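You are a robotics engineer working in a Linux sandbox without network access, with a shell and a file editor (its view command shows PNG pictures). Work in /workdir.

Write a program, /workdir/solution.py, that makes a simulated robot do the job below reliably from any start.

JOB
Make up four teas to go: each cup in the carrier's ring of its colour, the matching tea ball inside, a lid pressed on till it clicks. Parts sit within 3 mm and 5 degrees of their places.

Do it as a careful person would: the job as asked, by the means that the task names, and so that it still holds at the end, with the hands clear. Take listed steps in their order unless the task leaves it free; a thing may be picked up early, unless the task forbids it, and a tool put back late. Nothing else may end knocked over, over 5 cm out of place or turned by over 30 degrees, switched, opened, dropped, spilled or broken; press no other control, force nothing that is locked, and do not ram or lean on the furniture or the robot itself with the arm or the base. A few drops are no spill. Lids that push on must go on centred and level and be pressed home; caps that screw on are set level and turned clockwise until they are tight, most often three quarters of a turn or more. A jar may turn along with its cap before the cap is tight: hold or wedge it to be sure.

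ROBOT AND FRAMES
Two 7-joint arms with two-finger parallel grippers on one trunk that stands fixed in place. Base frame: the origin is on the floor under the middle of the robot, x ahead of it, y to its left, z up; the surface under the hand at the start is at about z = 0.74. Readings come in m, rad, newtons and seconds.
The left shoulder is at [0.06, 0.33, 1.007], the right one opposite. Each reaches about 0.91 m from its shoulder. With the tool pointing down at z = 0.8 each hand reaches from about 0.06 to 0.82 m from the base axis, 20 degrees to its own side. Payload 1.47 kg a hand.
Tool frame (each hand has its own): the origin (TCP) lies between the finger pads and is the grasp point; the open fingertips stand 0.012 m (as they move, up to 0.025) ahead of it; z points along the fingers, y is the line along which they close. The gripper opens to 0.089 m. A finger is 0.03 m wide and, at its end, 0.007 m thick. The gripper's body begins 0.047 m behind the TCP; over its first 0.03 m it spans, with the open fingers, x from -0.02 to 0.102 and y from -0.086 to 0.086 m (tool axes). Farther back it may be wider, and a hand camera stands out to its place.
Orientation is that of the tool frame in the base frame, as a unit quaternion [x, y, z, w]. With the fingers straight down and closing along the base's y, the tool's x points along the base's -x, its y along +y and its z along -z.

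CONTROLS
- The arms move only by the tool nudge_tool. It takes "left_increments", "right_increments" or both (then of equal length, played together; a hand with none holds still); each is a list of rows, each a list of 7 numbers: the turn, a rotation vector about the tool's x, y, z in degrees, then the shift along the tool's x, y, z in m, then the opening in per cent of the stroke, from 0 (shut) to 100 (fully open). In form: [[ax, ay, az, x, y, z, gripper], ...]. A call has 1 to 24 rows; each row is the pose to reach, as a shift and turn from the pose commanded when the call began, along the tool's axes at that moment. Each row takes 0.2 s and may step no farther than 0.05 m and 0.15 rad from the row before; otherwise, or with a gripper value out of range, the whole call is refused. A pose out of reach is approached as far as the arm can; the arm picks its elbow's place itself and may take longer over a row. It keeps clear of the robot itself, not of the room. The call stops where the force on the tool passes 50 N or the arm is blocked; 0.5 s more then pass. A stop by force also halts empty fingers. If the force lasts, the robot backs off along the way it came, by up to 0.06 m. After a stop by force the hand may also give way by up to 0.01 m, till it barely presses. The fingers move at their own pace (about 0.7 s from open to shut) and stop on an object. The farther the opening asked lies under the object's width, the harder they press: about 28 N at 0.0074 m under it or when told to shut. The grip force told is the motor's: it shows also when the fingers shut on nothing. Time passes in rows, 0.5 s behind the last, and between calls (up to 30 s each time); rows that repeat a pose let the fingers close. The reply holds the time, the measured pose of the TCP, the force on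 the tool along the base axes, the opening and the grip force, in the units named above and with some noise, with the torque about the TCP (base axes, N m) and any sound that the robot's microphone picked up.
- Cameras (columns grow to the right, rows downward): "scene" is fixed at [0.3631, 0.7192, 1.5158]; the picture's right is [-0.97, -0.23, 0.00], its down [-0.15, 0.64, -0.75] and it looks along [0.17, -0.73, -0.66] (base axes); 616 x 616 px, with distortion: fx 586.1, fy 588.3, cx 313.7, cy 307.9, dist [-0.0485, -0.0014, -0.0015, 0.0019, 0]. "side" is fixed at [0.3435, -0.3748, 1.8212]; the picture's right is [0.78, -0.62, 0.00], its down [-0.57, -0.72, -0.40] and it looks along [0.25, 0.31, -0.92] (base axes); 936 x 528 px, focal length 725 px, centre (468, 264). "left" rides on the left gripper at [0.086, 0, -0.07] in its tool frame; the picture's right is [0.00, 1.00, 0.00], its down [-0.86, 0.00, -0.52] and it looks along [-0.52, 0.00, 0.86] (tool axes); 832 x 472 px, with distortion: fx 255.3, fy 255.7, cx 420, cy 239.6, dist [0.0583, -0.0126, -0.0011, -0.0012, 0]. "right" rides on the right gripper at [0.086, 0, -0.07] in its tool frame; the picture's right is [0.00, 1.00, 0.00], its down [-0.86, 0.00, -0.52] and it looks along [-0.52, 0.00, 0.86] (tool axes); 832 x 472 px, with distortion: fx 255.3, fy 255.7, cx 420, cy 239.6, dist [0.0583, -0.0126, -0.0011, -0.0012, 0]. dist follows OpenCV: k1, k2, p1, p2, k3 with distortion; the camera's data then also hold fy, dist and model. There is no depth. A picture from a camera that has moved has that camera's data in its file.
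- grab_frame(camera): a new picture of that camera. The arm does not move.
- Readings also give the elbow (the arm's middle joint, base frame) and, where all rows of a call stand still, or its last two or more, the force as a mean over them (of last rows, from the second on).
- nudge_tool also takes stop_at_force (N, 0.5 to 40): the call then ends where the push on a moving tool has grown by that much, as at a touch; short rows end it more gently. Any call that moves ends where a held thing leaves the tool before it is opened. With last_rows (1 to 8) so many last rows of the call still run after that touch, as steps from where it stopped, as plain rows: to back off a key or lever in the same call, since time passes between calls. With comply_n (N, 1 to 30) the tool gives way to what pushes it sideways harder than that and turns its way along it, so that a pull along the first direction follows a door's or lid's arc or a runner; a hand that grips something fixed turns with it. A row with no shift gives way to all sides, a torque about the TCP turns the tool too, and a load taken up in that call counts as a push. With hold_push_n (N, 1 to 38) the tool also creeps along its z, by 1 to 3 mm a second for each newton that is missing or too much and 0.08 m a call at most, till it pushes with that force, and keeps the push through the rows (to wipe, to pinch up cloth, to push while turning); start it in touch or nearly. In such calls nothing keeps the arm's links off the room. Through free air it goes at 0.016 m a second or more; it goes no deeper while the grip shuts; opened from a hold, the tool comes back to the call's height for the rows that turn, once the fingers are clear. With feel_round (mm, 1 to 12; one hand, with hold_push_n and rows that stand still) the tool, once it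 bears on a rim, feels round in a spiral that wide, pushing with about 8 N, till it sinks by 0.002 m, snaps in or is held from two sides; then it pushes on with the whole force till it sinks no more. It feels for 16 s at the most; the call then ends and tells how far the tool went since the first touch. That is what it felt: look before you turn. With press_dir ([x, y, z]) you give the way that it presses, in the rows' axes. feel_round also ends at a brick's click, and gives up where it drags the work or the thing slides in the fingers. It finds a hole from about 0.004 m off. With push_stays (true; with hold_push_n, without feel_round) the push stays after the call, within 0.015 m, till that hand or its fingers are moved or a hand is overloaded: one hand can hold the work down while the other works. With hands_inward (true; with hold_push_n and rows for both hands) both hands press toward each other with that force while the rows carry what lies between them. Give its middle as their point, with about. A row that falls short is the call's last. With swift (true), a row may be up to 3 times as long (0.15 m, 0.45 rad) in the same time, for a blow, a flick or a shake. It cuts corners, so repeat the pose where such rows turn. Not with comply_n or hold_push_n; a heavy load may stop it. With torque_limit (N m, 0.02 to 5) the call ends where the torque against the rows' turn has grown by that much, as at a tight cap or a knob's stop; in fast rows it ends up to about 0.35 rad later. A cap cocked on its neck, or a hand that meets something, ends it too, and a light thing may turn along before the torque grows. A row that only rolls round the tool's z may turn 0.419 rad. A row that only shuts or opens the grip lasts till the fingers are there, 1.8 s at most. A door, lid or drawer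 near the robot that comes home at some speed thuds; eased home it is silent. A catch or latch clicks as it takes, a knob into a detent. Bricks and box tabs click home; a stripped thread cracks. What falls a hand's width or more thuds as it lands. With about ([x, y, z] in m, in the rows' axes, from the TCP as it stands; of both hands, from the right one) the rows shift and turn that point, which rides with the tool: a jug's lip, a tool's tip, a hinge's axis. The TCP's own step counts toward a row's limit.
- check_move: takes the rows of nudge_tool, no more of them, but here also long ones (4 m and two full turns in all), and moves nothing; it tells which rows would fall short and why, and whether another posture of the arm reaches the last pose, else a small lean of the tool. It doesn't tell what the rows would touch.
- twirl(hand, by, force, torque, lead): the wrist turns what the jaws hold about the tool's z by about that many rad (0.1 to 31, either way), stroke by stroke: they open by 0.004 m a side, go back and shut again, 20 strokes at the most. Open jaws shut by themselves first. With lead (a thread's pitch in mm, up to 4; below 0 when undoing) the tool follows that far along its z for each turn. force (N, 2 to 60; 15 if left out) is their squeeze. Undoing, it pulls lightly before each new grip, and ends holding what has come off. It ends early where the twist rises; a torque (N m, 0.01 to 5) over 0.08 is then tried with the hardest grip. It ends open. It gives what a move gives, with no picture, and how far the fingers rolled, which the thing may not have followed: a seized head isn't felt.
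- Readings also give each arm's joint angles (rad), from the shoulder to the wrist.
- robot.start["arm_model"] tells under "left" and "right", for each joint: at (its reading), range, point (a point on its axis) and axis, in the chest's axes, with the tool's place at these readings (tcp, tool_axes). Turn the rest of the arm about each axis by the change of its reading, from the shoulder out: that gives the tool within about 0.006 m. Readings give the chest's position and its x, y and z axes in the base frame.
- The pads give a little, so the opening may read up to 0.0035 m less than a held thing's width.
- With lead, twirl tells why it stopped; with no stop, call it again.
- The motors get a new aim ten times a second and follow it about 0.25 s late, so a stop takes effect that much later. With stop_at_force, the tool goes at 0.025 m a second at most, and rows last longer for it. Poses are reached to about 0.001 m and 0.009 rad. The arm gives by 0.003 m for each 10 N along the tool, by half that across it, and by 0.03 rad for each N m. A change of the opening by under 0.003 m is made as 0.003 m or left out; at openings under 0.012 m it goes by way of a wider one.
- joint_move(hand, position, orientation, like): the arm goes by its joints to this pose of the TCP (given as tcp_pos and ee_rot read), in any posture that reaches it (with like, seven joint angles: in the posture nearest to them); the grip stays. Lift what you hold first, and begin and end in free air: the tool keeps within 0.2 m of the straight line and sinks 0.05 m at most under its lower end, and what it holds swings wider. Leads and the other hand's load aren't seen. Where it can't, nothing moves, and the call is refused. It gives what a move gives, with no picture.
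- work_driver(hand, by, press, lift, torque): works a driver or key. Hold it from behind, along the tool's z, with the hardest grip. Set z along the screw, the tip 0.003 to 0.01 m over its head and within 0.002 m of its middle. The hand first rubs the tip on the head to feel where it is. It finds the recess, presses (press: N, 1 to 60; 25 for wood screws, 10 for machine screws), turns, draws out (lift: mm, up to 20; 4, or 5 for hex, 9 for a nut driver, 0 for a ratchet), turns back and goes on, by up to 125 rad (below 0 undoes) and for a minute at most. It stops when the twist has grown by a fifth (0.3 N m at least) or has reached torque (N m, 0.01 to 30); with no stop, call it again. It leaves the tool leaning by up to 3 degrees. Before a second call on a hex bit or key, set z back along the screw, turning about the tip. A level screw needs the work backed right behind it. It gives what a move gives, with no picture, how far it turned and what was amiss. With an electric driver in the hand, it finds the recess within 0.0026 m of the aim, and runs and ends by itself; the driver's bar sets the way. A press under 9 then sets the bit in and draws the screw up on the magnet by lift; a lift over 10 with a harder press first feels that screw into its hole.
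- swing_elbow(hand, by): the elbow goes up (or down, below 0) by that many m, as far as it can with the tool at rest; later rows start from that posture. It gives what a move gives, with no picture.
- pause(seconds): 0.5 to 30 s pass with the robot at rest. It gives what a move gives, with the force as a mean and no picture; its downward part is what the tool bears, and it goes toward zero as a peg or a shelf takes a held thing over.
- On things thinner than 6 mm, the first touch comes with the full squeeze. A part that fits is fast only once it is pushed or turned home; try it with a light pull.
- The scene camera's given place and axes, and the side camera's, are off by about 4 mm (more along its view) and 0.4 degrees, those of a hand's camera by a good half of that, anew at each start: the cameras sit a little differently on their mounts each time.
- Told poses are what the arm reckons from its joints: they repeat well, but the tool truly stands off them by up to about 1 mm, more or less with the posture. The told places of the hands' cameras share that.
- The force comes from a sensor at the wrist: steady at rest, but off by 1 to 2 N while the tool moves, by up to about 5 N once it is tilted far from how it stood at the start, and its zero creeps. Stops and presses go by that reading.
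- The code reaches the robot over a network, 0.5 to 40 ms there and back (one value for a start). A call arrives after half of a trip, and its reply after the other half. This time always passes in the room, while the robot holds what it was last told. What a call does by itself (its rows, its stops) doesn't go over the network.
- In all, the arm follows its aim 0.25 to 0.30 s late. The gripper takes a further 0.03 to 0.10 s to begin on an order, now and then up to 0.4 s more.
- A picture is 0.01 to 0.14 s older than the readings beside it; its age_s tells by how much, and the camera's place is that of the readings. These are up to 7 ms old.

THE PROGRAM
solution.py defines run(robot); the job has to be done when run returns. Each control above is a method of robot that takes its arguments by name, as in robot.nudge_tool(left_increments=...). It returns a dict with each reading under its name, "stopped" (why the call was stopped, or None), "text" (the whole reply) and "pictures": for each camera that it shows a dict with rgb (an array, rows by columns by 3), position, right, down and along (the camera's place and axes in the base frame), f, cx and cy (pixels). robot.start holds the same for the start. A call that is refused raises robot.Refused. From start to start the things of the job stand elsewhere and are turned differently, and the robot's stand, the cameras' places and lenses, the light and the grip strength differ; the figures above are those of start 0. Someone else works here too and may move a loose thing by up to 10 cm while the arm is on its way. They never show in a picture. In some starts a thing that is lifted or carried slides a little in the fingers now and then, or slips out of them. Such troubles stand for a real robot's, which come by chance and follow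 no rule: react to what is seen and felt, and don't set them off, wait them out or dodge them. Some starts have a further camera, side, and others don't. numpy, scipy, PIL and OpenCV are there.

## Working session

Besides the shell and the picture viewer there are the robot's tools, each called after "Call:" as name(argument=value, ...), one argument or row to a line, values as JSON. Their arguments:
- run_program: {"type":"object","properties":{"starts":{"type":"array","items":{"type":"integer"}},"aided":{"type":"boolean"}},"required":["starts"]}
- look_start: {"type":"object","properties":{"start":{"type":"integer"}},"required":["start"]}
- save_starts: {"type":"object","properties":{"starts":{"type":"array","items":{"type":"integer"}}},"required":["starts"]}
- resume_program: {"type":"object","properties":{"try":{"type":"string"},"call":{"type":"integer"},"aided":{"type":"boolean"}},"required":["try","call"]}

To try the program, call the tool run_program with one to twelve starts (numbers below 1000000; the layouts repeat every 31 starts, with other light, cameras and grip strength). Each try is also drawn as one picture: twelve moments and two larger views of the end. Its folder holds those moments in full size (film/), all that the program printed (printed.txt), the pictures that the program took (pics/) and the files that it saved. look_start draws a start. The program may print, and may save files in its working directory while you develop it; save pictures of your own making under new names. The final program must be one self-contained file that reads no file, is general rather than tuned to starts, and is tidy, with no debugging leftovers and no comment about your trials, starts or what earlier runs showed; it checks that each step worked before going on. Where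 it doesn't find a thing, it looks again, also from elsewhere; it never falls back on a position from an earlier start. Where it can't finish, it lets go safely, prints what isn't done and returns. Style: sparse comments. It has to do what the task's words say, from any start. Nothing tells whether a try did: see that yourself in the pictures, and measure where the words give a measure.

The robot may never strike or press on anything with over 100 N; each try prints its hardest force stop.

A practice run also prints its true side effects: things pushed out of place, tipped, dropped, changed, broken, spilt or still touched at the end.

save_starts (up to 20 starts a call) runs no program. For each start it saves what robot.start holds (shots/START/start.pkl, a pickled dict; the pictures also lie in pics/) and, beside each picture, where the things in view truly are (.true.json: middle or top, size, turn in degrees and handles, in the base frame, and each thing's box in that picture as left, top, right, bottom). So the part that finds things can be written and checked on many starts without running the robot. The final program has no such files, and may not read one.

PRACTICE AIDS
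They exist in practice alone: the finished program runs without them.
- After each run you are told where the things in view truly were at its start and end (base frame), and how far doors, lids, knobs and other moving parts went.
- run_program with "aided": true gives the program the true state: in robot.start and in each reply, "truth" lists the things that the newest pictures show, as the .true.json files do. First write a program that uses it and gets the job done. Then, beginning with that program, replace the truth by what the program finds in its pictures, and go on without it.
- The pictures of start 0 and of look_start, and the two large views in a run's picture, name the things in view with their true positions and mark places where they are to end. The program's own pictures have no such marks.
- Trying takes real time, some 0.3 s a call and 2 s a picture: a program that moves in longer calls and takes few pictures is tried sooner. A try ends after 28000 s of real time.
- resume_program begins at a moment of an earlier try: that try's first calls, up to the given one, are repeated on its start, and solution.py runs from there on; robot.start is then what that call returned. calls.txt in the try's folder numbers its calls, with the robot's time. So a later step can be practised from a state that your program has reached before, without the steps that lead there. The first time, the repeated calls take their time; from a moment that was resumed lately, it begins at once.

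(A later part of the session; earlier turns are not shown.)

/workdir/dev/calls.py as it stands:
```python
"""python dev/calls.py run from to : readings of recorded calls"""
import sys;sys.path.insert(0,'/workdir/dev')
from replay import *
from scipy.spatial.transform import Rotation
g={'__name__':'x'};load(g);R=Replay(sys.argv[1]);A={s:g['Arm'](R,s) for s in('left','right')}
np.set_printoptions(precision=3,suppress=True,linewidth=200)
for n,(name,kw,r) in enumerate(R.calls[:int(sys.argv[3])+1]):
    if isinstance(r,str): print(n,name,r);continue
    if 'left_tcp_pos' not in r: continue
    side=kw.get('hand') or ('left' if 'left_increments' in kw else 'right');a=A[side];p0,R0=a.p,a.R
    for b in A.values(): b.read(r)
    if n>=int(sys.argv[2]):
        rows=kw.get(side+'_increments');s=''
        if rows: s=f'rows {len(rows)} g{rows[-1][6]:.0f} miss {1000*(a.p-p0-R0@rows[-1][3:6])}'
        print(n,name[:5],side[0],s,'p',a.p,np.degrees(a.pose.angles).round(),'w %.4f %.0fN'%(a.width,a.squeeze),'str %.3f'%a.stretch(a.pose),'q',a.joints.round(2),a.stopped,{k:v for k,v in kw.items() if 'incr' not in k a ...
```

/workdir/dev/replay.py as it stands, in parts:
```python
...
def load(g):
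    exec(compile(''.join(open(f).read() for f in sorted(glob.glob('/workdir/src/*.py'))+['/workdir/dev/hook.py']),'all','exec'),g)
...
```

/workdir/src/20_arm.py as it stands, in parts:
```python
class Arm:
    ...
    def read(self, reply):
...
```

```bash
cd /workdir && python dev/calls.py runs/022_start104 139 168 | cut -c1-260; sed -n 96,125p runs/022_start104/log.txt | cut -c1-200; cat dev/show.py; python - <<'E'
import pickle
f=open('/workdir/runs/022_start104/rec.pkl','rb');C=[]
while True:
    try:C.append(pickle.load(f))
    except EOFError:break
for n in (143,144,145,146,147,148,149,154,155,161,167):
    r=C[n][2]
    print(n,r.get('right_contact_force'),r.get('right_torque'),r.get('stopped'),r.get('heard'))
E
```

```text
139 nudge r rows 3 g0 miss [-0.1 -0.1 -0.1] p [ 0.497 -0.064  0.789] [212.  14.   0.] w 0.0081 28N str 0.377 q [ 0.43  0.32  0.1   2.31 -0.09  0.27  0.06] None 
140 nudge r rows 3 g0 miss [0.3 0.6 0.5] p [ 0.497 -0.064  0.809] [212.  14.   0.] w 0.0081 28N str 0.378 q [ 0.42  0.27  0.12  2.3  -0.07  0.33  0.05] None 
141 nudge r rows 14 g0 miss [ 0.287 -0.095  0.396] p [ 0.751 -0.001  0.877] [212.  14.  -0.] w 0.0081 28N str 0.637 q [ 0.4   1.04  0.09  0.78 -0.07  1.07 -0.09] None 
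143 nudge r rows 2 g0 miss [-0.626 -0.465  0.396] p [ 0.749 -0.001  0.872] [212.  14.   0.] w 0.0081 28N str 0.637 q [ 0.4   1.05  0.1   0.78 -0.06  1.07 -0.09] None 
144 nudge r rows 8 g0 miss [ 0.074  0.234 -0.616] p [ 0.75 -0.    0.81] [212.  14.  -0.] w 0.0081 28N str 0.631 q [ 0.4   1.1   0.09  0.87 -0.07  0.92 -0.09] None {'stop_at_force': 2.5}
145 nudge r rows 2 g0 miss [0.174 0.235 0.184] p [ 0.75  -0.     0.809] [212.  14.   0.] w 0.0081 28N str 0.633 q [ 0.39  1.12  0.1   0.84 -0.06  0.95 -0.09] None 
146 nudge r rows 2 g0 miss [-0.126  0.235 -0.116] p [ 0.75  -0.     0.808] [212.  14.  -0.] w 0.0081 28N str 0.630 q [ 0.4   1.1   0.09  0.87 -0.07  0.92 -0.09] None 
147 nudge r rows 2 g0 miss [ 0.475 -0.568 -0.216] p [ 0.75  -0.001  0.799] [212.  14.   0.] w 0.0081 28N str 0.632 q [ 0.39  1.13  0.1   0.84 -0.06  0.93 -0.09] None {'stop_at_force': 2.5}
148 nudge r rows 3 g15 miss [-0.1  0.   0. ] p [ 0.75  -0.001  0.799] [212.  14.   0.] w 0.0125 0N str 0.632 q [ 0.39  1.13  0.1   0.85 -0.06  0.93 -0.09] None 
149 nudge r rows 5 g15 miss [ 0.5 -0.4  0.8] p [ 0.751 -0.001  0.871] [212.  14.   0.] w 0.0125 0N str 0.638 q [ 0.4   1.07  0.1   0.76 -0.06  1.08 -0.1 ] None 
150 nudge r rows 5 g100 miss [-0.959  0.626 -0.051] p [ 0.7   -0.029  0.897] [212.  18.   0.] w 0.0884 0N str 0.568 q [ 0.34  0.66  0.12  1.41 -0.05  0.75 -0.1 ] None 
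152 nudge r rows 3 g100 miss [ 0.352  0.007 -0.451] p [ 0.701 -0.03   0.896] [212.  18.   0.] w 0.0884 0N str 0.568 q [ 0.34  0.67  0.12  1.41 -0.05  0.76 -0.1 ] None 
154 nudge r rows 4 g15 miss [ 0.109 -0.353  0.168] p [ 0.751 -0.001  0.838] [221.  14.  -0.] w 0.0133 0N str 0.635 q [ 0.37  1.09  0.14  0.81 -0.08  1.01 -0.26] None 
155 nudge r rows 5 g15 miss [ 0.009 -0.153  3.768] p [ 0.75  -0.001  0.802] [220.  14.  -0.] w 0.0133 0N str 0.633 q [ 0.36  1.13  0.14  0.84 -0.07  0.94 -0.26] stopped in row 5 (right hand): the force on the tool changed by as much as was asked; the commanded
156 nudge r rows 5 g15 miss [0.2 0.4 0.8] p [ 0.751 -0.001  0.871] [220.  14.  -0.] w 0.0133 0N str 0.639 q [ 0.37  1.08  0.15  0.75 -0.07  1.09 -0.26] None 
157 nudge r rows 17 g15 miss [-1.2 -0.4  0.2] p [ 0.579 -0.57   0.99 ] [155.  -0.  -0.] w 0.0133 0N str 0.547 q [-0.23  0.35 -0.24  1.54  0.08  1.27 -0.05] None 
158 nudge r rows 16 g100 miss [-0.223  0.954  0.749] p [0.692 0.001 0.898] [181.  18.   0.] w 0.0887 0N str 0.581 q [ 0.49  0.71  0.04  1.32 -0.23  0.84  0.62] None 
160 nudge r rows 8 g15 miss [ 0.488 -0.734  0.568] p [ 0.751 -0.002  0.838] [221.  14.  -0.] w 0.0136 0N str 0.636 q [ 0.32  1.11  0.26  0.8  -0.18  1.02 -0.23] None 
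161 nudge r rows 5 g15 miss [ 0.188 -0.134  3.468] p [ 0.751 -0.002  0.801] [221.  14.   0.] w 0.0136 0N str 0.634 q [ 0.32  1.15  0.25  0.82 -0.19  0.96 -0.22] stopped in row 5 (right hand): the force on the tool changed by as much as was asked; the commanded
162 nudge r rows 5 g15 miss [-0.1  0.1  1.2] p [ 0.751 -0.002  0.871] [220.  14.  -0.] w 0.0136 0N str 0.638 q [ 0.32  1.08  0.26  0.76 -0.18  1.09 -0.22] None 
163 nudge r rows 17 g15 miss [-0.9  0.4  0.6] p [ 0.579 -0.57   0.991] [155.   0.   0.] w 0.0136 0N str 0.546 q [-0.33  0.34 -0.12  1.54  0.04  1.26 -0.03] None 
164 nudge r rows 16 g100 miss [ 1.04  -0.348 -1.251] p [ 0.693 -0.     0.896] [182.  18.  -0.] w 0.0887 0N str 0.581 q [ 0.43  0.72  0.12  1.31 -0.31  0.85  0.66] None 
166 nudge r rows 8 g15 miss [ 0.118  0.349 -1.432] p [ 0.75  -0.002  0.836] [220.  14.   0.] w 0.0133 0N str 0.636 q [ 0.29  1.12  0.33  0.79 -0.26  1.03 -0.2 ] None 
167 nudge r rows 4 g15 miss [-0.582 -0.451  6.268] p [ 0.75  -0.003  0.804] [220.  14.   0.] w 0.0136 0N str 0.632 q [ 0.28  1.14  0.32  0.85 -0.26  0.95 -0.19] stopped in row 4 (right hand): the force on the tool changed by as much as was asked; the commanded
168 nudge r rows 5 g15 miss [0.3 0.9 0.5] p [ 0.75  -0.002  0.871] [220.  14.   0.] w 0.0133 0N str 0.637 q [ 0.29  1.08  0.32  0.77 -0.24  1.09 -0.2 ] None 
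RECENTRE cup yellow call 232
    #235 inspect r n=444 car cup off[-1.5 -1.5] ball off[-3.4 -3.2]
  plan yellow cup [0.751 0.   ] right rim tilt 22>22 cost 0.77 spot None
    #244 inspect r n=444 car cup off[0.1 1.4] ball off[-1.9 -0.4]
RECENTRE ball yellow call 244
    #246 inspect r n=444 car cup off[0.2 1.3] ball off[-1.8 -0.5]
  plan yellow ball [0.751 0.001] right knob tilt 14>14 cost 4.93 spot None
TROUBLE the fingers met something on their way to the yellow ball call 248
RECENTRE ball yellow call 250
    #252 inspect r n=444 car cup off[0.1 1.5] ball off[-1.8 -0.3]
  plan yellow ball [0.751 0.001] right knob tilt 14>14 cost 4.96 spot None
TROUBLE the fingers met something on their way to the yellow ball call 254
RECENTRE ball yellow call 256
    #258 inspect r n=444 car cup off[0.4 1.6] ball off[-1.6 -0.2]
  plan yellow ball [0.751 0.001] right knob tilt 14>14 cost 4.94 spot None
TROUBLE the fingers met something on their way to the yellow ball call 260
FETCH lid red call 263 t=438
  plan lid [0.507 0.338] left boss tilt 10>10 cost 0.59 spot None
    #265 approach l n=444
    #268 approach l n=444
    #272 bring_over l n=444 car held foot[-4.6 0.8 34.2] lev[9.9 0.8]
    #276 set_down l n=444 car held foot[-4.5 0.8 34.2] lev[9.8 0.7]
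    pressed True ['snap'] [ 2.3 -0.5  6.4] 0.0 -0.3 1.1
    #287 inspect l n=444 car lid off[-1.7 -0.2]
RECENTRE lid red call 287
    #289 inspect l n=444 car lid off[-1.7 -0.2]
  plan lid [0.751 0.096] left boss tilt 10>10 cost 0.71 spot None
    #297 inspect l n=444 car lid off[0.1 -0.5]
FETCH lid yellow call 297 t=481
  plan lid [ 0.845 -0.246] right boss tilt 25>25 cost 1.28 spot None
"""python dev/show.py run out call[:x0,y0,x1,y1,scale] ...  : views with the world model drawn right after observe"""
import sys;sys.path.insert(0,'/workdir/dev')
from replay import *
import cv2
run,out=sys.argv[1:3];want={int(a.split(':')[0]):[float(x) for x in a.split(':')[1].split(',')] if ':' in a else [0,0,832,472,1] for a in sys.argv[3:]}
g={'__name__':'x'};load(g);ims=[]
orig=g['World'].observe
def obs(w,v):
    orig(w,v)
    if v.n in want:
        x0,y0,x1,y1,k=want[v.n];im=cv2.resize(v.image.astype(np.uint8),None,fx=k,fy=k,interpolation=cv2.INTER_CUBIC)
        if not os.environ.get('RAW'):
          for o in w.obstacles()+[None]:
            for u in (v.outlines(o.bodies()) if o else v.robot):
                cv2.polylines(im,[(((u.corners+.5)*k-.5)*16).astype(np.int32)],True,(0,255,255) if o in v.found else (255,0,255) if o else (120,120,255),1,cv2.LINE_AA,4)
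        im=np.ascontiguousarray(im[int(y0*k):int(y1*k),int(x0*k):int(x1*k)]);cv2.putText(im,str(v.n),(4,16),0,.5,(255,255,0));ims.append(im)
g['World'].observe=obs
replay(run,max(want),g=g)
cols=int(os.environ.get('COLS',2));H=max(i.shape[0] for i in ims);W=max(i.shape[1] for i in ims)
S=np.zeros((H*((len(ims)+cols-1)//cols),W*min(cols,len(ims)),3),np.uint8)
for k,i in enumerate(ims):S[k//cols*H:k//cols*H+i.shape[0],k%cols*W:k%cols*W+i.shape[1]]=i
Image.fromarray(S).save(out)
143 [0.1, 0.0, -0.1] [-0.01, 0.02, 0.0] None None
144 [0.3, -0.1, -0.1] [0.01, 0.04, 0.0] None None
145 [0.2, 0.2, -0.5] [-0.02, 0.02, -0.01] None None
146 [0.2, 0.1, -0.4] [0.0, 0.01, -0.01] None None
147 [-0.2, -0.1, -0.3] [0.03, -0.04, -0.01] None None
148 [0.0, -0.3, -0.2] [0.05, -0.01, 0.0] None None
149 [-0.3, 0.1, -0.2] [-0.02, -0.06, -0.02] None None
154 [0.1, -0.3, -0.5] [0.05, 0.0, 0.0] None None
155 [0.2, 0.2, -0.4] [-0.03, 0.01, -0.01] stopped in row 5 (right hand): the force on the tool changed by as much as was asked; the commanded pose now lies on the row's line, as far along as the tool got None
161 [0.2, 0.0, -0.3] [0.0, 0.01, 0.0] stopped in row 5 (right hand): the force on the tool changed by as much as was asked; the commanded pose now lies on the row's line, as far along as the tool got None
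167 [0.0, -0.2, 0.1] [0.0, 0.0, -0.02] stopped in row 4 (right hand): the force on the tool changed by as much as was asked; the commanded pose now lies on the row's line, as far along as the tool got None
```

```bash
cd /workdir && python dev/calls.py runs/022_start104 221 243 | cut -c1-200; grep -n "FETCH cup" -A7 runs/022_start104/log.txt | head -50| cut -c1-200; for d in runs/01[4-9]* runs/02*; do grep -h -A5 -E "plan .* ball .* knob tilt (1[0-9]|2[0-9])>" $d/log.txt 2>/dev/null | grep -E "plan|bring_over|inspect" | sed "s|^|${d#runs/} |" | cut -c1-190; done
```

```text
221 nudge r rows 17 g15 miss [ 0.4 -0.8 -1.9] p [ 0.58  -0.571  0.988] [155.  -0.   0.] w 0.0128 0N str 0.547 q [-0.44  0.34  0.01  1.54 -0.    1.26 -0.  ] None 
222 nudge l rows 16 g100 miss [ 0.463 -0.784  0.049] p [0.692 0.002 0.897] [179.  18.   0.] w 0.0887 0N str 0.581 q [ 0.49  0.71  0.03  1.32 -0.23  0.85  0.62] None 
224 nudge l rows 8 g90 miss [-0.091  0.219 -0.372] p [0.754 0.002 0.856] [136.  22.  -0.] w 0.0809 0N str 0.611 q [ 0.22  0.96  0.33  1.08 -0.17  0.77 -0.29] None 
225 nudge l rows 4 g90 miss [ 0.009 -0.181  0.328] p [0.754 0.002 0.816] [136.  22.   0.] w 0.0809 0N str 0.609 q [ 0.23  1.02  0.31  1.1  -0.18  0.7  -0.29] None {'stop_at_force': 4}
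226 nudge l rows 3 g57 miss [0.  0.2 1.6] p [0.754 0.002 0.818] [137.  22.   0.] w 0.0545 10N str 0.609 q [ 0.24  1.01  0.3   1.1  -0.19  0.69 -0.28] None 
227 nudge l rows 2 g57 miss [ 0.485  0.05  -0.1  ] p [0.752 0.001 0.818] [137.  22.   1.] w 0.0545 10N str 0.607 q [ 0.24  1.    0.3   1.12 -0.19  0.68 -0.27] None {'stop_at_force': 4}
228 nudge l rows 2 g57 miss [-0.115 -0.15  -0.   ] p [0.751 0.001 0.818] [137.  22.   0.] w 0.0545 9N str 0.607 q [ 0.24  1.    0.3   1.12 -0.19  0.69 -0.27] None {'stop_at_force': 4}
229 nudge l rows 3 g86 miss [-0.1 -0.1 -1.5] p [0.751 0.001 0.816] [137.  22.   0.] w 0.0763 0N str 0.607 q [ 0.23  1.    0.31  1.12 -0.18  0.68 -0.28] None 
230 nudge l rows 4 g86 miss [-0.4  0.1 -0.1] p [0.751 0.001 0.87 ] [137.  22.   0.] w 0.0763 0N str 0.610 q [ 0.23  0.93  0.32  1.1  -0.17  0.78 -0.28] None 
231 nudge l rows 5 g100 miss [0.564 0.419 0.449] p [0.71  0.043 0.897] [136.  18.  -0.] w 0.0887 0N str 0.576 q [ 0.14  0.72  0.34  1.36 -0.14  0.81 -0.3 ] None 
233 nudge l rows 15 g100 miss [-0.8  0.1  0.5] p [0.579 0.57  0.991] [205.  -0.  -0.] w 0.0887 0N str 0.547 q [-0.37  0.34 -0.08  1.54  0.03  1.26 -0.02] None 
234 nudge r rows 16 g100 miss [ 1.094 -0.293  0.749] p [ 0.694 -0.001  0.898] [182.  18.  -0.] w 0.0887 0N str 0.582 q [ 0.34  0.73  0.26  1.31 -0.41  0.87  0.71] None 
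236 nudge r rows 8 g90 miss [ 0.177 -0.006  0.428] p [ 0.75  -0.     0.856] [217.  22.   0.] w 0.0800 0N str 0.606 q [ 0.15  0.97  0.46  1.12 -0.39  0.76 -0.06] None 
237 nudge r rows 5 g90 miss [ 0.277  0.094 -0.372] p [ 0.75  -0.     0.816] [217.  22.  -0.] w 0.0800 0N str 0.604 q [ 0.15  1.03  0.47  1.13 -0.45  0.7  -0.03] None {'stop_at_force': 4}
238 nudge r rows 3 g57 miss [0.  0.  1.1] p [ 0.75  -0.     0.817] [217.  22.  -0.] w 0.0545 9N str 0.603 q [ 0.15  1.03  0.47  1.13 -0.45  0.69 -0.03] None 
239 nudge r rows 2 g57 miss [-0.214 -1.33   0.2  ] p [0.751 0.    0.817] [217.  22.  -0.] w 0.0545 10N str 0.605 q [ 0.15  1.03  0.47  1.12 -0.45  0.7  -0.03] None {'stop_at_force': 4}
240 nudge r rows 2 g57 miss [ 0.286  0.47  -0.1  ] p [0.752 0.002 0.817] [217.  22.  -1.] w 0.0548 10N str 0.604 q [ 0.16  1.03  0.46  1.13 -0.45  0.69 -0.02] None {'stop_at_force': 4}
241 nudge r rows 3 g86 miss [-0.3  0.2 -1.3] p [0.751 0.002 0.815] [217.  22.  -1.] w 0.0768 0N str 0.604 q [ 0.16  1.03  0.46  1.13 -0.45  0.69 -0.02] None 
242 nudge r rows 4 g86 miss [ 0.3 -0.2  0.4] p [0.752 0.002 0.87 ] [217.  22.  -1.] w 0.0768 0N str 0.607 q [ 0.15  0.96  0.48  1.1  -0.42  0.78 -0.04] None 
243 nudge r rows 5 g100 miss [-0.12   0.289 -0.651] p [ 0.705 -0.035  0.896] [218.  18.   0.] w 0.0887 0N str 0.572 q [ 0.04  0.74  0.53  1.38 -0.37  0.81 -0.05] None 
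14:FETCH cup red call 23 t=48
15-  plan red cup [ 0.583 -0.424] right rim tilt 30>30 cost 1.24 spot None
16-    #25 approach r n=444
17-    #28 approach r n=444
18-    #33 bring_over r n=444 car held foot[-34.4 0.2 64.5] lev[29.9 -0. ]
19-    #42 inspect r n=444 car cup off[0.2 -2.0]
20-RECENTRE cup red call 42
21-    #45 inspect l n=444 car cup off[0.3 -1.9]
--
24:FETCH cup yellow call 54 t=97
25-  plan yellow cup [0.743 0.232] left rim tilt 15>15 cost 0.88 spot None
26-    #56 approach l n=444 car
27-    #58 approach l n=444
28-    #62 bring_over l n=444 car held foot[-16.8 1.0 71.5] lev[14.7  0. ]
29-    #71 inspect l n=444 car cup off[-0.7 -0.8]
30:FETCH cup green call 71 t=118
31-  plan green cup [ 0.655 -0.148] right rim tilt 8>8 cost 0.62 spot None
32-    #74 approach r n=444 car
33-    #76 approach r n=444
34-    #80 bring_over r n=444 car held foot[-10.5 -0.0 72.9] lev[ 8.8 -0.1]
35-    #89 inspect r n=444 car cup off[0.5 0.3]
36:FETCH cup blue call 89 t=145
37-  plan blue cup [0.43  0.094] left rim tilt 0>0 cost 0.25 spot None
38-    #92 approach l n=344
39-  MOVED/UNSEEN
40-    #95 carry l n=344
41:FETCH cup blue call 95 t=157
42-    #97 search l n=444
43-  plan blue cup [0.446 0.147] left rim tilt 0>0 cost 0.25 spot None
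44-    #99 approach l n=444
45-    #101 approach l n=444
46-    #105 bring_over l n=444 car held foot[-0.9 1.7 73.8] lev[1.2 0.5]
47-    #114 inspect l n=444 car cup off[0.3 -0.6]
48-FETCH ball red call 114 t=182
021_start93   plan yellow ball [ 0.809 -0.44 ] right knob tilt 10>10 cost 1.59 spot None
021_start93     #324 bring_over r n=444 car(0.8 -0.2) held foot[-8.4 0.1 48.0] lev[10.  0.] err[-1.1 -0.3 -0.0] tilt 0.3/1
021_start93     #333 inspect r n=444 car(0.8 -0.1) ball off[0.8 -0.3] err[-0.9 0.0] cup off[1.0 -0.2] err[-0.7 0.1]
021_start94   plan green ball [0.803 0.045] left knob tilt 19>19 cost 5.86 spot None
021_start94     #314 bring_over l n=444 car(-0.6 -0.7) held(NOT GAUGED) foot[-14.5 0.0 47.8] lev[19.  0.] err[0.8 0.1 -0.3] tilt 0.0/1
021_start94     #324 inspect l n=444 car(-0.9 -0.4) ball off[-1.3 -1.0] err[0.6 -0.3] cup off[-0.4 -0.2] err[0.5 -0.5]
021_start99   plan yellow ball [0.568 0.023] left knob tilt 14>14 cost 4.82 spot None
021_start99     #230 bring_over l n=444 held(NOT GAUGED) foot[-9.0 0.0 47.8] lev[14.  0.] err[0.7 -0.3 -0.1] tilt 0.6/1
021_start99   plan yellow ball [0.47 0.13] left knob tilt 16>16 cost 4.84 spot None
021_start99     #248 bring_over l n=444 held(NOT GAUGED) foot[-12.5 -0.0 47.4] lev[16.  0.] err[-0.4 -0.3 0.0] tilt 0.6/1
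021_start99   plan yellow ball [0.41 0.16] right knob tilt 14>14 cost 4.87 spot None
021_start99     #262 bring_over r n=444 car(-0.3 -0.1) held(NOT GAUGED) foot[-11.1 -0.0 48.6] lev[14.  0.] err[1.5 -0.4 0.1] tilt 0.6/1
021_start99     #271 inspect r n=444 car(-0.4 0.0) ball off[-0.9 -0.1] err[0.3 0.0] cup off[0.7 0.0] err[-0.2 0.1]
022_start104   plan yellow ball [ 0.497 -0.065] right knob tilt 14>14 cost 4.75 spot None
022_start104     #142 bring_over r n=444 car held(NOT GAUGED) foot[-10.3 0.0 47.7] lev[14.  0.]
022_start104     #151 inspect r n=444 car cup off[0.9 -0.3] ball off[-0.7 -1.8]
022_start104   plan yellow ball [ 0.751 -0.   ] right knob tilt 14>14 cost 4.91 spot None
022_start104     #159 inspect r n=444 car cup off[0.8 -1.1] ball off[-0.7 -2.8]
022_start104   plan yellow ball [ 0.752 -0.001] right knob tilt 14>14 cost 5.02 spot None
022_start104     #165 inspect r n=444 car cup off[1.3 -1.0] ball off[-1.2 -3.0]
022_start104   plan yellow ball [ 0.751 -0.001] right knob tilt 14>14 cost 4.92 spot None
022_start104   plan green ball [0.721 0.301] left knob tilt 0>0 cost 0.35 spot None
022_start104   plan yellow ball [ 0.751 -0.001] right knob tilt 14>14 cost 4.94 spot None
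022_start104     #223 inspect l n=444 car cup off[1.8 -0.0] ball off[-0.8 -2.2]
022_start104   plan yellow cup [0.754 0.001] left rim tilt 22>22 cost 0.78 spot None
022_start104     #232 inspect l n=444 car cup off[-1.4 -1.5] ball off[-3.4 -3.1]
022_start104   plan yellow ball [0.751 0.001] right knob tilt 14>14 cost 4.93 spot None
022_start104     #252 inspect r n=444 car cup off[0.1 1.5] ball off[-1.8 -0.3]
022_start104   plan yellow ball [0.751 0.001] right knob tilt 14>14 cost 4.96 spot None
022_start104     #258 inspect r n=444 car cup off[0.4 1.6] ball off[-1.6 -0.2]
022_start104   plan yellow ball [0.751 0.001] right knob tilt 14>14 cost 4.94 spot None
022_start104   plan lid [0.507 0.338] left boss tilt 10>10 cost 0.59 spot None
```

```bash
cd /workdir && cat > dev/recs.py <<'E'
import sys,re,numpy as np
for d in sys.argv[1:]:
    try:L=open(d+'/log.txt').read().split('\n')
    except: continue
    for i,l in enumerate(L):
        if l.startswith('RECENTRE') and i+3<len(L):
            blk=[]
            for m in L[i+1:]:
                if m.startswith(('RECENTRE','FETCH','END')):break
                blk.append(m)
            pl=[m for m in blk if m.startswith('  plan')]
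            if pl:
                o=[' '.join(f'{k}[{a} {b}]' for k,a,b in re.findall(r'(\w+) off\[(\S+) (\S+?)\]',m)) for m in blk if ' inspect ' in m]
                print(d[5:],re.sub(r' cost.*','',pl[0][7:]),'|',' -> '.join(o),'TROUBLE' if any('TROUBLE' in m for m in blk) else '')
E
python dev/recs.py runs/01[5-9]* runs/02* | sort -k3,3 -s | cut -c1-170
```

```text
017_start43 lid [ 0.559 -0.046] right boss tilt 0 | lid[1.6 1.1] -> lid[-0.3 0.8] 
019_start81 lid [ 0.558 -0.048] right boss tilt 0 | lid[1.8 -0.2] -> lid[0.7 -0.6] 
020_start94 lid [ 0.609 -0.048] right boss tilt 0>0 | lid[1.3 -1.3] -> lid[0.2 0.9] 
021_start93 lid [ 0.707 -0.081] right boss tilt 0>0 | lid[-0.0 -0.1] -> lid[0.0 0.5] 
022_start108 lid [ 0.65 -0.1 ] right boss tilt 0>0 | lid[-1.3 1.5] -> lid[0.4 -1.4] 
022_start108 lid [ 0.558 -0.006] right boss tilt 0>0 | lid[1.8 -0.7] -> lid[0.2 -0.7] 
022_start109 lid [ 0.608 -0.049] right boss tilt 0>0 | lid[0.8 -1.5] -> lid[-0.2 -0.1] 
017_start45 lid [0.558 0.098] left boss tilt 0 | lid[1.6 0.8] -> lid[-0.8 -0.4] 
017_start44 lid [0.559 0.148] left boss tilt 0 | lid[1.8 0.3] -> lid[-0.4 -0.4] 
022_start103 lid [0.559 0.098] left boss tilt 0>0 | lid[1.4 -1.0] -> lid[0.4 0.0] 
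022_start106 lid [0.559 0.051] left boss tilt 0>0 | lid[1.2 -1.5] -> lid[-0.1 -0.5] 
022_start111 lid [0.559 0.001] left boss tilt 0>0 | lid[1.8 -0.3] -> lid[-0.2 0.7] 
019_start78 lid [0.606 0.045] left boss tilt 0 | lid[-0.8 -1.8] -> lid[-0.1 0.4] 
019_start64 lid [0.608 0.1  ] left boss tilt 0 | lid[0.6 -1.7] -> lid[-0.1 0.4] 
019_start64 lid [0.609 0.197] left boss tilt 0 | lid[1.7 -1.0] -> lid[0.4 0.5] 
022_start111 lid [0.653 0.003] left boss tilt 0>0 | lid[-0.1 1.8] -> lid[-0.1 -0.3] 
017_start42 lid [0.659 0.002] left boss tilt 0 | lid[2.1 0.1] -> lid[-0.2 -0.4] 
019_start78 lid [0.702 0.046] left boss tilt 5 | lid[-1.6 -0.8] -> lid[-0.5 -0.7] 
021_start94 lid [0.721 0.022] left boss tilt 10>10 | lid[-1.8 0.1] -> lid[0.5 -0.3] 
022_start104 lid [0.751 0.096] left boss tilt 10>10 | lid[-1.7 -0.2] -> lid[0.1 -0.5] 
022_start104 lid [0.752 0.002] left boss tilt 18>18 | lid[-0.2 1.8] -> lid[-0.5 -0.7] 
017_start42 lid [0.753 0.096] left boss tilt 10 | lid[-0.3 -2.0] -> lid[0.1 0.7] 
017_start31 yellow ball [ 0.702 -0.095] right knob tilt 0 | cup[-0.9 0.5] ball[-0.3 2.3] -> cup[-1.0 1.3] ball[-0.8 1.1] 
018_start48 yellow ball [ 0.656 -0.096] right knob tilt 0 | cup[0.7 0.7] ball[2.5 1.7] TROUBLE
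018_start48 yellow ball [ 0.655 -0.096] right knob tilt 0 | cup[0.3 1.1] ball[2.1 2.1] -> cup[-0.9 0.4] ball[1.6 1.3] 
018_start48 yellow ball [ 0.655 -0.096] right knob tilt 0 | cup[-0.9 0.4] ball[1.6 1.4] -> cup[-2.0 -0.3] ball[-9.4 -1.8] 
018_start48 yellow ball [ 0.647 -0.099] right knob tilt 0 | cup[1.1 -0.3] ball[-6.1 -1.9] -> cup[1.3 1.2] ball[1.7 0.1] 
018_start48 yellow ball [ 0.653 -0.099] right knob tilt 0 | cup[0.5 0.4] ball[1.0 -1.4] -> cup[0.4 0.5] ball[0.9 -0.4] 
020_start98 red ball [0.657 0.04 ] left knob tilt 0>0 | cup[0.4 0.4] ball[3.4 -8.0] TROUBLE
020_start98 red ball [0.659 0.036] left knob tilt 0>0 | cup[0.2 -1.4] ball[3.3 -10.1] TROUBLE
020_start98 red ball [0.661 0.033] left knob tilt 0>0 | cup[-0.3 -0.7] ball[3.0 -9.4] TROUBLE
020_start98 red ball [0.663 0.028] left knob tilt 0>0 | cup[-0.1 -1.5] ball[2.8 -10.1] TROUBLE
020_start98 red ball [0.666 0.023] left knob tilt 0>0 | cup[0.2 -1.9] ball[3.1 -10.9] TROUBLE
020_start98 red ball [0.667 0.022] left knob tilt 0>0 | cup[-0.7 1.5] ball[1.8 -7.3] TROUBLE
020_start98 red ball [0.669 0.018] left knob tilt 0>0 | cup[-0.4 -1.3] ball[2.3 -10.2] TROUBLE
021_start93 red ball [0.697 0.006] left knob tilt 4>4 | cup[-1.3 0.6] ball[-6.4 6.1] TROUBLE
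021_start93 red ball [0.695 0.009] left knob tilt 4>4 | cup[-0.9 1.6] ball[-6.9 6.1] TROUBLE
021_start93 red ball [0.702 0.012] left knob tilt 8>8 | cup[0.3 -1.0] ball[1.5 5.2] TROUBLE
021_start93 red ball [0.701 0.013] left knob tilt 4>4 | cup[0.5 0.5] ball[1.5 6.8] TROUBLE
021_start93 red ball [0.701 0.018] left knob tilt 4>4 | cup[-0.9 1.5] ball[1.0 7.8] TROUBLE
021_start93 red ball [0.702 0.019] left knob tilt 4>4 | cup[-0.3 -0.0] ball[1.1 5.1] TROUBLE
021_start93 red ball [0.703 0.021] left knob tilt 4>4 | cup[-1.2 1.1] ball[0.7 5.9] TROUBLE
021_start94 red ball [0.708 0.041] left knob tilt 4>4 | cup[1.0 -1.6] ball[5.8 -6.2] TROUBLE
021_start94 red ball [0.71  0.037] left knob tilt 4>4 | cup[-0.7 -0.9] ball[3.1 -5.8] TROUBLE
021_start94 red ball [0.718 0.035] left knob tilt 4>4 | cup[1.4 -0.8] ball[8.3 -3.7] TROUBLE
021_start94 yellow ball [ 0.712 -0.065] right knob tilt 0>0 | cup[1.4 0.2] ball[1.6 -6.8] TROUBLE
021_start94 yellow ball [ 0.717 -0.069] right knob tilt 0>0 | cup[0.4 -1.9] ball[4.7 -7.6] TROUBLE
021_start94 yellow ball [ 0.711 -0.065] right knob tilt 0>0 | cup[0.0 0.4] ball[-3.3 -2.2] TROUBLE
021_start94 red ball [0.727 0.029] left knob tilt 8>8 | cup[1.5 -0.4] ball[8.3 -2.7] TROUBLE
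021_start94 red ball [0.721 0.03 ] left knob tilt 4>4 | cup[0.8 -1.0] ball[2.7 -1.0] TROUBLE
021_start94 red ball [0.727 0.028] left knob tilt 8>8 | cup[-0.4 -0.6] ball[6.3 -2.7] TROUBLE
021_start94 yellow ball [ 0.713 -0.069] right knob tilt 0>0 | cup[-1.3 -0.6] ball[-4.9 -2.5] TROUBLE
021_start94 yellow ball [ 0.711 -0.074] right knob tilt 0>0 | cup[-1.7 -0.8] ball[-5.4 -7.0] TROUBLE
021_start94 yellow ball [ 0.716 -0.074] right knob tilt 0>0 | cup[-0.2 -0.7] ball[3.3 -2.5] TROUBLE
021_start94 yellow ball [ 0.718 -0.073] right knob tilt 0>0 | cup[1.7 -1.0] ball[5.4 -2.4] TROUBLE
022_start104 yellow ball [ 0.751 -0.   ] right knob tilt 14>14 | cup[0.8 -0.3] ball[-0.8 -1.8] TROUBLE
022_start104 yellow ball [ 0.752 -0.001] right knob tilt 14>14 | cup[0.8 -1.1] ball[-0.7 -2.8] TROUBLE
022_start104 yellow ball [ 0.751 -0.001] right knob tilt 14>14 | cup[1.3 -1.0] ball[-1.2 -3.0] TROUBLE
022_start104 blue ball [0.658 0.002] right knob tilt 0>0 | ball[1.7 0.2] cup[0.0 -0.6] -> ball[-0.5 -0.7] cup[-0.0 -0.5] 
022_start104 yellow ball [ 0.751 -0.001] right knob tilt 14>14 | cup[2.0 -0.4] ball[-0.6 -2.6] TROUBLE
022_start104 yellow ball [0.751 0.001] right knob tilt 14>14 | cup[0.2 1.3] ball[-1.8 -0.5] TROUBLE
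022_start104 yellow ball [0.751 0.001] right knob tilt 14>14 | cup[0.1 1.5] ball[-1.8 -0.3] TROUBLE
022_start104 yellow ball [0.751 0.001] right knob tilt 14>14 | cup[0.4 1.6] ball[-1.6 -0.2] TROUBLE
022_start110 blue ball [ 0.559 -0.096] right knob tilt 0>0 | ball[2.2 0.1] cup[0.0 -0.2] -> ball[0.2 -0.1] cup[0.1 -0.2] 
022_start111 green ball [0.558 0.097] right knob tilt 0>0 | ball[0.9 -1.2] cup[1.0 0.6] -> ball[0.5 0.8] cup[1.2 0.6] 
017_start42 yellow cup [0.751 0.002] right rim tilt 22 | cup[-1.7 -1.4] -> cup[-0.3 0.5] 
017_start43 red cup [0.655 0.047] left rim tilt 0 | ball[2.8 -0.4] cup[2.0 -0.4] -> ball[0.9 -0.7] cup[-0.2 -1.0] 
017_start45 red cup [0.651 0.098] left rim tilt 0 | cup[-1.5 0.8] -> cup[-0.8 -0.8] 
017_start45 blue cup [ 0.557 -0.   ] left rim tilt 0 | cup[1.3 -1.2] ball[1.7 -2.1] -> cup[-0.5 -1.3] ball[0.0 -1.8] 
018_start46 yellow cup [ 0.65  -0.101] right rim tilt 0 | cup[-1.5 -0.9] ball[-1.6 -0.3] -> cup[0.6 -1.1] ball[-0.1 -0.7] 
018_start48 yellow cup [ 0.651 -0.098] right rim tilt 0 | cup[-2.1 -0.2] ball[-9.4 -1.7] -> cup[1.1 -0.3] ball[-6.1 -1.8] 
018_start48 yellow cup [ 0.654 -0.096] right rim tilt 0 | cup[1.2 1.3] ball[1.6 0.1] -> cup[0.4 0.4] ball[1.0 -1.5] 
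019_start65 red cup [0.654 0.046] left rim tilt 0 | ball[1.6 -2.1] cup[0.5 -1.9] -> ball[0.7 -0.3] cup[-0.2 0.3] 
019_start78 green cup [0.609 0.046] left rim tilt 0 | ball[1.0 -0.7] cup[1.6 -1.5] -> ball[-0.8 -0.1] cup[-0.9 -0.9] 
019_start79 blue cup [ 0.558 -0.101] right rim tilt 0 | cup[0.1 -1.9] -> cup[0.3 0.6] 
020_start94 blue cup [ 0.61  -0.047] right rim tilt 0>0 | cup[1.8 -0.6] ball[2.6 0.2] -> cup[0.5 -0.3] ball[1.4 0.4] 
020_start98 red cup [0.652 0.046] left rim tilt 0>0 | cup[-0.5 -1.9] -> cup[0.4 0.7] 
021_start101 red cup [0.655 0.049] left rim tilt 0>0 | cup[1.7 -0.3] ball[1.7 -0.1] -> cup[-0.1 0.3] ball[0.2 0.7] 
021_start93 red cup [0.699 0.008] left rim tilt 8>8 | cup[-1.3 1.3] ball[-7.8 3.9] -> cup[0.4 -1.0] ball[1.4 5.2] 
021_start93 green cup [0.605 0.005] left rim tilt 0>0 | cup[0.5 1.7] ball[0.3 1.9] -> cup[0.7 0.3] ball[1.3 1.1] 
021_start93 red cup [0.7   0.014] left rim tilt 8>8 | cup[-0.4 1.8] ball[1.3 8.3] -> cup[-0.3 -0.1] ball[1.1 5.0] 
021_start94 blue cup [ 0.61  -0.047] right rim tilt 0>0 | cup[1.9 0.3] -> cup[-0.6 -0.3] 
021_start94 red cup [0.708 0.042] left rim tilt 8>8 | cup[0.7 -1.8] ball[5.4 -6.4] -> cup[-0.7 -0.9] ball[3.2 -5.9] 
021_start94 yellow cup [ 0.715 -0.065] right rim tilt 8>8 | cup[1.0 -1.7] ball[5.9 -6.0] -> cup[0.1 0.4] ball[-3.3 -2.2] 
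021_start94 red cup [0.721 0.029] left rim tilt 15>15 | cup[1.6 -1.4] ball[2.8 -0.7] -> cup[0.8 -0.9] ball[2.6 -0.9] 
021_start94 yellow cup [ 0.711 -0.073] right rim tilt 8>8 | cup[-1.1 -1.6] ball[2.4 -3.5] -> cup[-0.3 -0.7] ball[3.3 -2.6] 
021_start94 yellow cup [ 0.716 -0.071] right rim tilt 8>8 | cup[2.0 0.2] ball[6.2 -0.8] -> cup[-0.6 0.0] ball[-5.2 1.7] 
022_start104 red cup [0.753 0.096] left rim tilt 8>8 | cup[0.3 -1.9] -> cup[-0.8 0.3] 
022_start104 yellow cup [0.754 0.001] left rim tilt 22>22 | cup[1.8 -0.0] ball[-0.8 -2.2] -> cup[-1.4 -1.5] ball[-3.4 -3.1] 
022_start104 yellow cup [0.751 0.   ] right rim tilt 22>22 | cup[-1.5 -1.5] ball[-3.4 -3.2] -> cup[0.1 1.4] ball[-1.9 -0.4] 
022_start106 green cup [0.558 0.147] left rim tilt 0>0 | cup[0.9 -1.8] -> cup[0.8 1.2] 
022_start107 blue cup [0.559 0.004] left rim tilt 0>0 | cup[1.6 0.9] -> cup[0.1 0.1] 
```

```bash
cd /workdir && grep -n "FETCH lid blue" -A9 runs/022_start109/log.txt | cut -c1-170; python dev/calls.py runs/022_start109 258 285 | cut -c1-290
```

```text
98:FETCH lid blue call 256 t=377
99-  plan lid [0.55 0.41] left boss tilt 0>0 cost 0.31 spot None
100-    #259 approach l n=444
101-    #261 approach l n=444
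102-TROUBLE the lid slipped out call 264
103-    #270 postures 25 lid mid [0.553 0.37  0.748] lean 3 az -89 seat None
104-    #276 postures 25 lid mid [0.554 0.369 0.75 ] lean 1 az 26 seat None
105-  EXAMINED #276 True lid mid [0.553 0.369 0.751] lean 0 az 0 seat None true None
106:FETCH lid blue call 276 t=406
107-  plan lid [0.553 0.369] left boss tilt 5>5 cost 0.47 spot None
108-    #278 approach l n=444
109-    #280 approach l n=444
110-TROUBLE the lid slipped out call 283
111-    #289 postures 25 lid mid [0.57  0.213 0.748] lean 5 az -166 seat None
112-    #295 postures 25 lid mid [0.571 0.213 0.75 ] lean 4 az 123 seat None
113-  EXAMINED #295 True lid mid [0.572 0.213 0.751] lean 0 az 0 seat None true None
114:FETCH lid blue call 295 t=434
115-  plan lid [0.572 0.213] left boss tilt 10>10 cost 0.63 spot None
116-    #297 approach l n=444
117-    #299 approach l n=444
118-    #303 bring_over l n=444 car held foot[-4.9 0.7 36.8] lev[9.7 0.8]
119-    #306 set_down l n=444 car held foot[-4.9 0.5 36.3] lev[9.4 0.5]
120-    pressed True ['snap'] [ 1.  -0.2  6.9] 0.2 -1.1 0.7
121-    #317 inspect l n=444 car lid off[0.9 -1.6]
122-RECENTRE lid blue call 317
123-    #320 inspect r n=444 car lid off[0.8 -1.5]
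258 nudge l rows 8 g74 miss [-0.253  0.302 -0.013] p [0.549 0.409 0.814] [189.  -0.   0.] w 0.0665 0N str 0.424 q [-0.26  0.31  0.1   2.13 -0.05  0.71  0.04] None 
260 nudge l rows 5 g74 miss [ 0.569  0.011 -0.313] p [0.551 0.409 0.774] [189.  -0.   0.] w 0.0665 0N str 0.422 q [-0.25  0.4   0.09  2.13 -0.07  0.61  0.05] None {'stop_at_force': 4}
262 nudge l rows 3 g44 miss [ 0.4 -0.4  0.8] p [0.551 0.409 0.774] [189.  -0.  -0.] w 0.0413 8N str 0.422 q [-0.26  0.4   0.09  2.13 -0.06  0.61  0.04] None 
263 nudge l rows 3 g44 miss [-0.7  0.2 -1.2] p [0.551 0.409 0.793] [189.  -0.  -0.] w 0.0413 8N str 0.422 q [-0.26  0.35  0.1   2.13 -0.05  0.66  0.04] None 
264 nudge l rows 22 g44 miss [-47.48  373.125  20.101] p [0.561 0.326 0.887] [187.   0.  -0.] w 0.0388 0N str 0.443 q [-0.16  0.2   0.17  2.05 -0.04  0.9   0.16] stopped in row 7 (left hand): the held thing left the tool; the commanded pose is now the measured one 
265 nudge l rows 3 g70 miss [0.  0.2 0.1] p [0.561 0.326 0.887] [187.   0.  -0.] w 0.0616 0N str 0.443 q [-0.16  0.19  0.17  2.05 -0.04  0.9   0.16] None 
266 nudge l rows 4 g70 miss [ 0.1 -0.9 -0.1] p [0.561 0.325 0.927] [187.   0.  -0.] w 0.0616 0N str 0.455 q [-0.15  0.14  0.17  1.99 -0.03  1.    0.15] None 
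267 pause r  p [ 0.582 -0.569  0.991] [156.   0.  -0.] w 0.0889 0N str 0.549 q [-0.19  0.36 -0.29  1.52  0.1   1.27 -0.07] None {'seconds': 1.5}
268 nudge l rows 8 g70 miss [-0.427  0.293  0.067] p [0.58  0.571 0.99 ] [205.  -0.  -0.] w 0.0616 0N str 0.548 q [-0.4   0.34 -0.04  1.54  0.02  1.27 -0.01] None 
269 nudge l rows 9 g100 miss [-0.255  0.245 -0.151] p [0.505 0.302 0.957] [203.  18.   0.] w 0.0889 0N str 0.348 q [-0.12 -0.25  0.24  2.42 -0.15  0.7   0.62] None 
271 nudge l rows 5 g100 miss [-0.377  0.379 -0.354] p [0.449 0.241 0.883] [195.  18.   0.] w 0.0889 0N str 0.275 q [-0.04 -0.28  0.33  2.68 -0.17  0.46  0.68] None 
273 nudge l rows 7 g100 miss [ 0.45   0.643 -1.454] p [0.431 0.463 0.882] [193.  18.  -0.] w 0.0889 0N str 0.261 q [-0.13 -0.31 -0.24  2.73 -0.06  0.4  -0.1 ] None 
275 nudge l rows 5 g100 miss [-0.014 -0.855  0.446] p [0.494 0.358 0.884] [191.  18.  -0.] w 0.0889 0N str 0.300 q [-0.05 -0.16 -0.01  2.59 -0.11  0.4   0.23] None 
277 nudge l rows 6 g74 miss [ 0.317 -0.179  0.124] p [0.554 0.369 0.815] [184.   5.  -0.] w 0.0655 0N str 0.401 q [-0.04  0.26 -0.04  2.22  0.02  0.58 -0.02] None 
279 nudge l rows 5 g74 miss [ 0.321  0.214 -0.576] p [0.553 0.369 0.775] [185.   5.  -0.] w 0.0655 0N str 0.397 q [-0.04  0.35 -0.04  2.23  0.03  0.47 -0.02] None {'stop_at_force': 4}
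281 nudge l rows 3 g44 miss [-0.8 -0.7  0.8] p [0.552 0.368 0.775] [185.   5.   0.] w 0.0416 8N str 0.396 q [-0.04  0.35 -0.04  2.23  0.03  0.47 -0.02] None 
282 nudge l rows 3 g44 miss [ 0.3  1.2 -0.3] p [0.552 0.37  0.795] [185.   5.  -0.] w 0.0416 8N str 0.398 q [-0.04  0.3  -0.04  2.23  0.03  0.52 -0.02] None 
283 nudge l rows 21 g44 miss [-26.659 201.288  19.3  ] p [0.58  0.154 0.887] [180.   5.   0.] w 0.0381 0N str 0.470 q [ 0.23  0.29  0.11  1.93 -0.08  0.84  0.39] stopped in row 12 (left hand): the held thing left the tool; the commanded pose is now the measured one 
284 nudge l rows 3 g70 miss [0.4 0.3 0.2] p [0.581 0.154 0.887] [180.   5.   0.] w 0.0619 0N str 0.470 q [ 0.23  0.29  0.11  1.93 -0.08  0.84  0.39] None 
285 nudge l rows 4 g70 miss [-0.7 -0.7 -0.5] p [0.58  0.154 0.926] [180.   5.   0.] w 0.0619 0N str 0.481 q [ 0.23  0.24  0.12  1.88 -0.07  0.95  0.38] None 
```

```bash
cd /workdir && grep -n "FETCH lid red" -A14 runs/022_start106/log.txt | cut -c1-190;  grep -n "FETCH cup green" -A12 runs/022_start106/log.txt | cut -c1-190; grep -h pressed runs/022*/log.txt | awk '{print $2,$3}' | sort | uniq -c; python - <<'E'
import pickle
f=open('/workdir/runs/022_start106/rec.pkl','rb');C=[]
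while True:
    try:C.append(pickle.load(f))
    except EOFError:break
k=[n for n,c in enumerate(C) if 'hold_push_n' in c[1]][0]
for n in range(k-6,k+24):
    r=C[n][2]
    if 'left_tcp_pos' in r: print(n,C[n][1].get('hold_push_n'),r['left_tcp_pos'],r.get('left_contact_force'),r.get('left_torque'),r['left_gripper_width'],r['left_gripper_force'],(r.get('stopped') or '')[:50],r.get('heard'))
E
```

```text
86:FETCH lid red call 209 t=322
87-  plan lid [ 0.714 -0.058] left boss tilt 14>14 cost 0.98 spot None
88-    #212 approach l n=444
89-    #214 approach l n=444
90-    #218 bring_over l n=444 car held foot[-7.7 -0.4 35.1] lev[14.2 -0.1]
91-    #221 set_down l n=444 car held foot[-7.5 -0.4 34.5] lev[14.  0.]
92-    pressed False [] [ 0.2 -0.4  3.6] 0.8 -0.4 5.2
93-    SETDOWN FAILED [0.6532 0.1488 0.8505] [ 0.2 -0.4  3.6] None
94-    #229 bring_over l n=444 car held foot[-5.8 -0.6 35.9] lev[13.2 -0.3]
95-    #232 set_down l n=444 car held foot[-5.4 -0.7 35.8] lev[12.8 -0.4]
96-    pressed True ['snap'] [ 1.1 -0.2  4.9] -0.6 -0.1 2.8
97-    #243 inspect l n=444 car lid off[0.3 0.3]
98-FETCH lid yellow call 243 t=365
99-  plan lid [0.425 0.096] left boss tilt 0>0 cost 0.23 spot None
100-    #245 approach l n=444 car
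46:FETCH cup green call 94 t=157
47-  plan green cup [ 0.667 -0.236] right rim tilt 0>0 cost 0.38 spot None
48-    #97 approach r n=444
49-    #99 approach r n=444
50-    #103 bring_over r n=444 car held(NOT GAUGED) foot[-0.5 -0.0 73.2] lev[ 0.1 -0.1] cup off[0.5 0.7]
51-    #112 inspect r n=444 car cup off[0.7 -1.7]
52-RECENTRE cup green call 112
53-    #115 inspect l n=444 car cup off[0.9 -1.8]
54-  plan green cup [0.558 0.147] left rim tilt 0>0 cost 0.27 spot None
55-    #123 inspect l n=444 car cup off[0.8 1.2]
56-FETCH cup blue call 123 t=202
57-  plan blue cup [0.612 0.431] left rim tilt 0>0 cost 0.33 spot None
58-    #125 approach l n=444
      1 False []
     40 True ['snap']
219 None [0.6527, 0.1494, 0.8634] [0.8, 0.0, 0.1] [-0.01, 0.12, 0.0] 0.048 24.6  None
220 None [0.6524, 0.1495, 0.8562] [0.8, 0.1, -0.2] [-0.01, 0.1, -0.01] 0.048 24.4  None
222 None [0.6526, 0.1496, 0.8542] [0.8, 0.0, 0.1] [0.0, 0.11, -0.02] 0.0472 23.2  None
223 None [0.6527, 0.1496, 0.8543] [0.6, 0.1, -0.1] [-0.01, 0.07, -0.01] 0.0472 22.8  None
224 None [0.6532, 0.1489, 0.8513] [0.4, -0.1, 1.1] [-0.05, 0.08, 0.0] 0.0472 23.3 stopped in row 3 (left hand): the force on the too None
225 12 [0.6527, 0.1487, 0.8499] [-0.1, 0.2, 12.2] [-0.14, 0.1, 0.0] 0.0472 22.2  None
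226 2 [0.6532, 0.1488, 0.8505] [0.2, -0.4, 3.6] [-0.14, 0.08, -0.01] 0.0472 22.6  None
227 None [0.6525, 0.149, 0.8648] [0.7, 0.1, 0.0] [-0.02, 0.09, -0.01] 0.0472 22.6  None
228 None [0.6529, 0.1497, 0.8676] [0.9, 0.1, 0.0] [-0.01, 0.12, -0.01] 0.0472 22.8  None
230 None [0.6515, 0.1495, 0.8635] [0.7, -0.2, -0.2] [0.02, 0.1, -0.01] 0.0472 22.7  None
231 None [0.6511, 0.1503, 0.8574] [0.8, 0.0, 0.1] [0.0, 0.11, -0.01] 0.0472 22.7  None
233 None [0.6516, 0.1497, 0.8561] [0.9, -0.1, 1.9] [-0.07, 0.02, -0.01] 0.0472 22.8  None
234 None [0.652, 0.1494, 0.8553] [1.2, -0.2, 3.1] [-0.07, 0.02, 0.0] 0.0472 22.5  None
235 None [0.6515, 0.15, 0.8523] [0.6, -0.2, 0.1] [0.02, 0.08, -0.02] 0.0472 22.4 stopped in row 2 (left hand): the force on the too None
236 12 [0.6512, 0.1496, 0.8499] [0.7, -0.1, 11.4] [-0.07, 0.18, -0.01] 0.0472 22.6  None
237 18 [0.651, 0.1498, 0.8494] [1.0, 0.1, 17.3] [-0.07, 0.14, -0.01] 0.0472 22.7  None
238 22 [0.651, 0.1495, 0.8484] [0.6, -0.1, 21.3] [-0.15, 0.17, -0.01] 0.0472 22.8  snap
239 2 [0.6509, 0.1499, 0.8489] [1.1, -0.2, 4.9] [-0.07, 0.08, -0.01] 0.0472 22.3  None
240 None [0.651, 0.1498, 0.8492] [0.8, 0.0, 0.1] [0.0, 0.11, -0.01] 0.062 0.1  None
241 None [0.6496, 0.151, 0.885] [0.6, 0.0, 0.0] [0.02, 0.08, -0.01] 0.062 0.1  None
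242 None [0.6005, 0.1771, 0.8975] [0.9, 0.0, -0.1] [0.01, 0.11, -0.01] 0.0888 0.1  None
244 None [0.4251, 0.0954, 0.8132] [0.5, 0.3, -0.3] [-0.06, 0.07, 0.0] 0.066 0.1  None
246 None [0.4255, 0.0969, 0.774] [0.4, 0.6, -0.2] [-0.08, 0.05, 0.01] 0.066 0.1  None
248 None [0.4259, 0.0966, 0.7742] [0.7, 0.4, 1.0] [-0.09, 0.05, -0.01] 0.042 6.8  None
```

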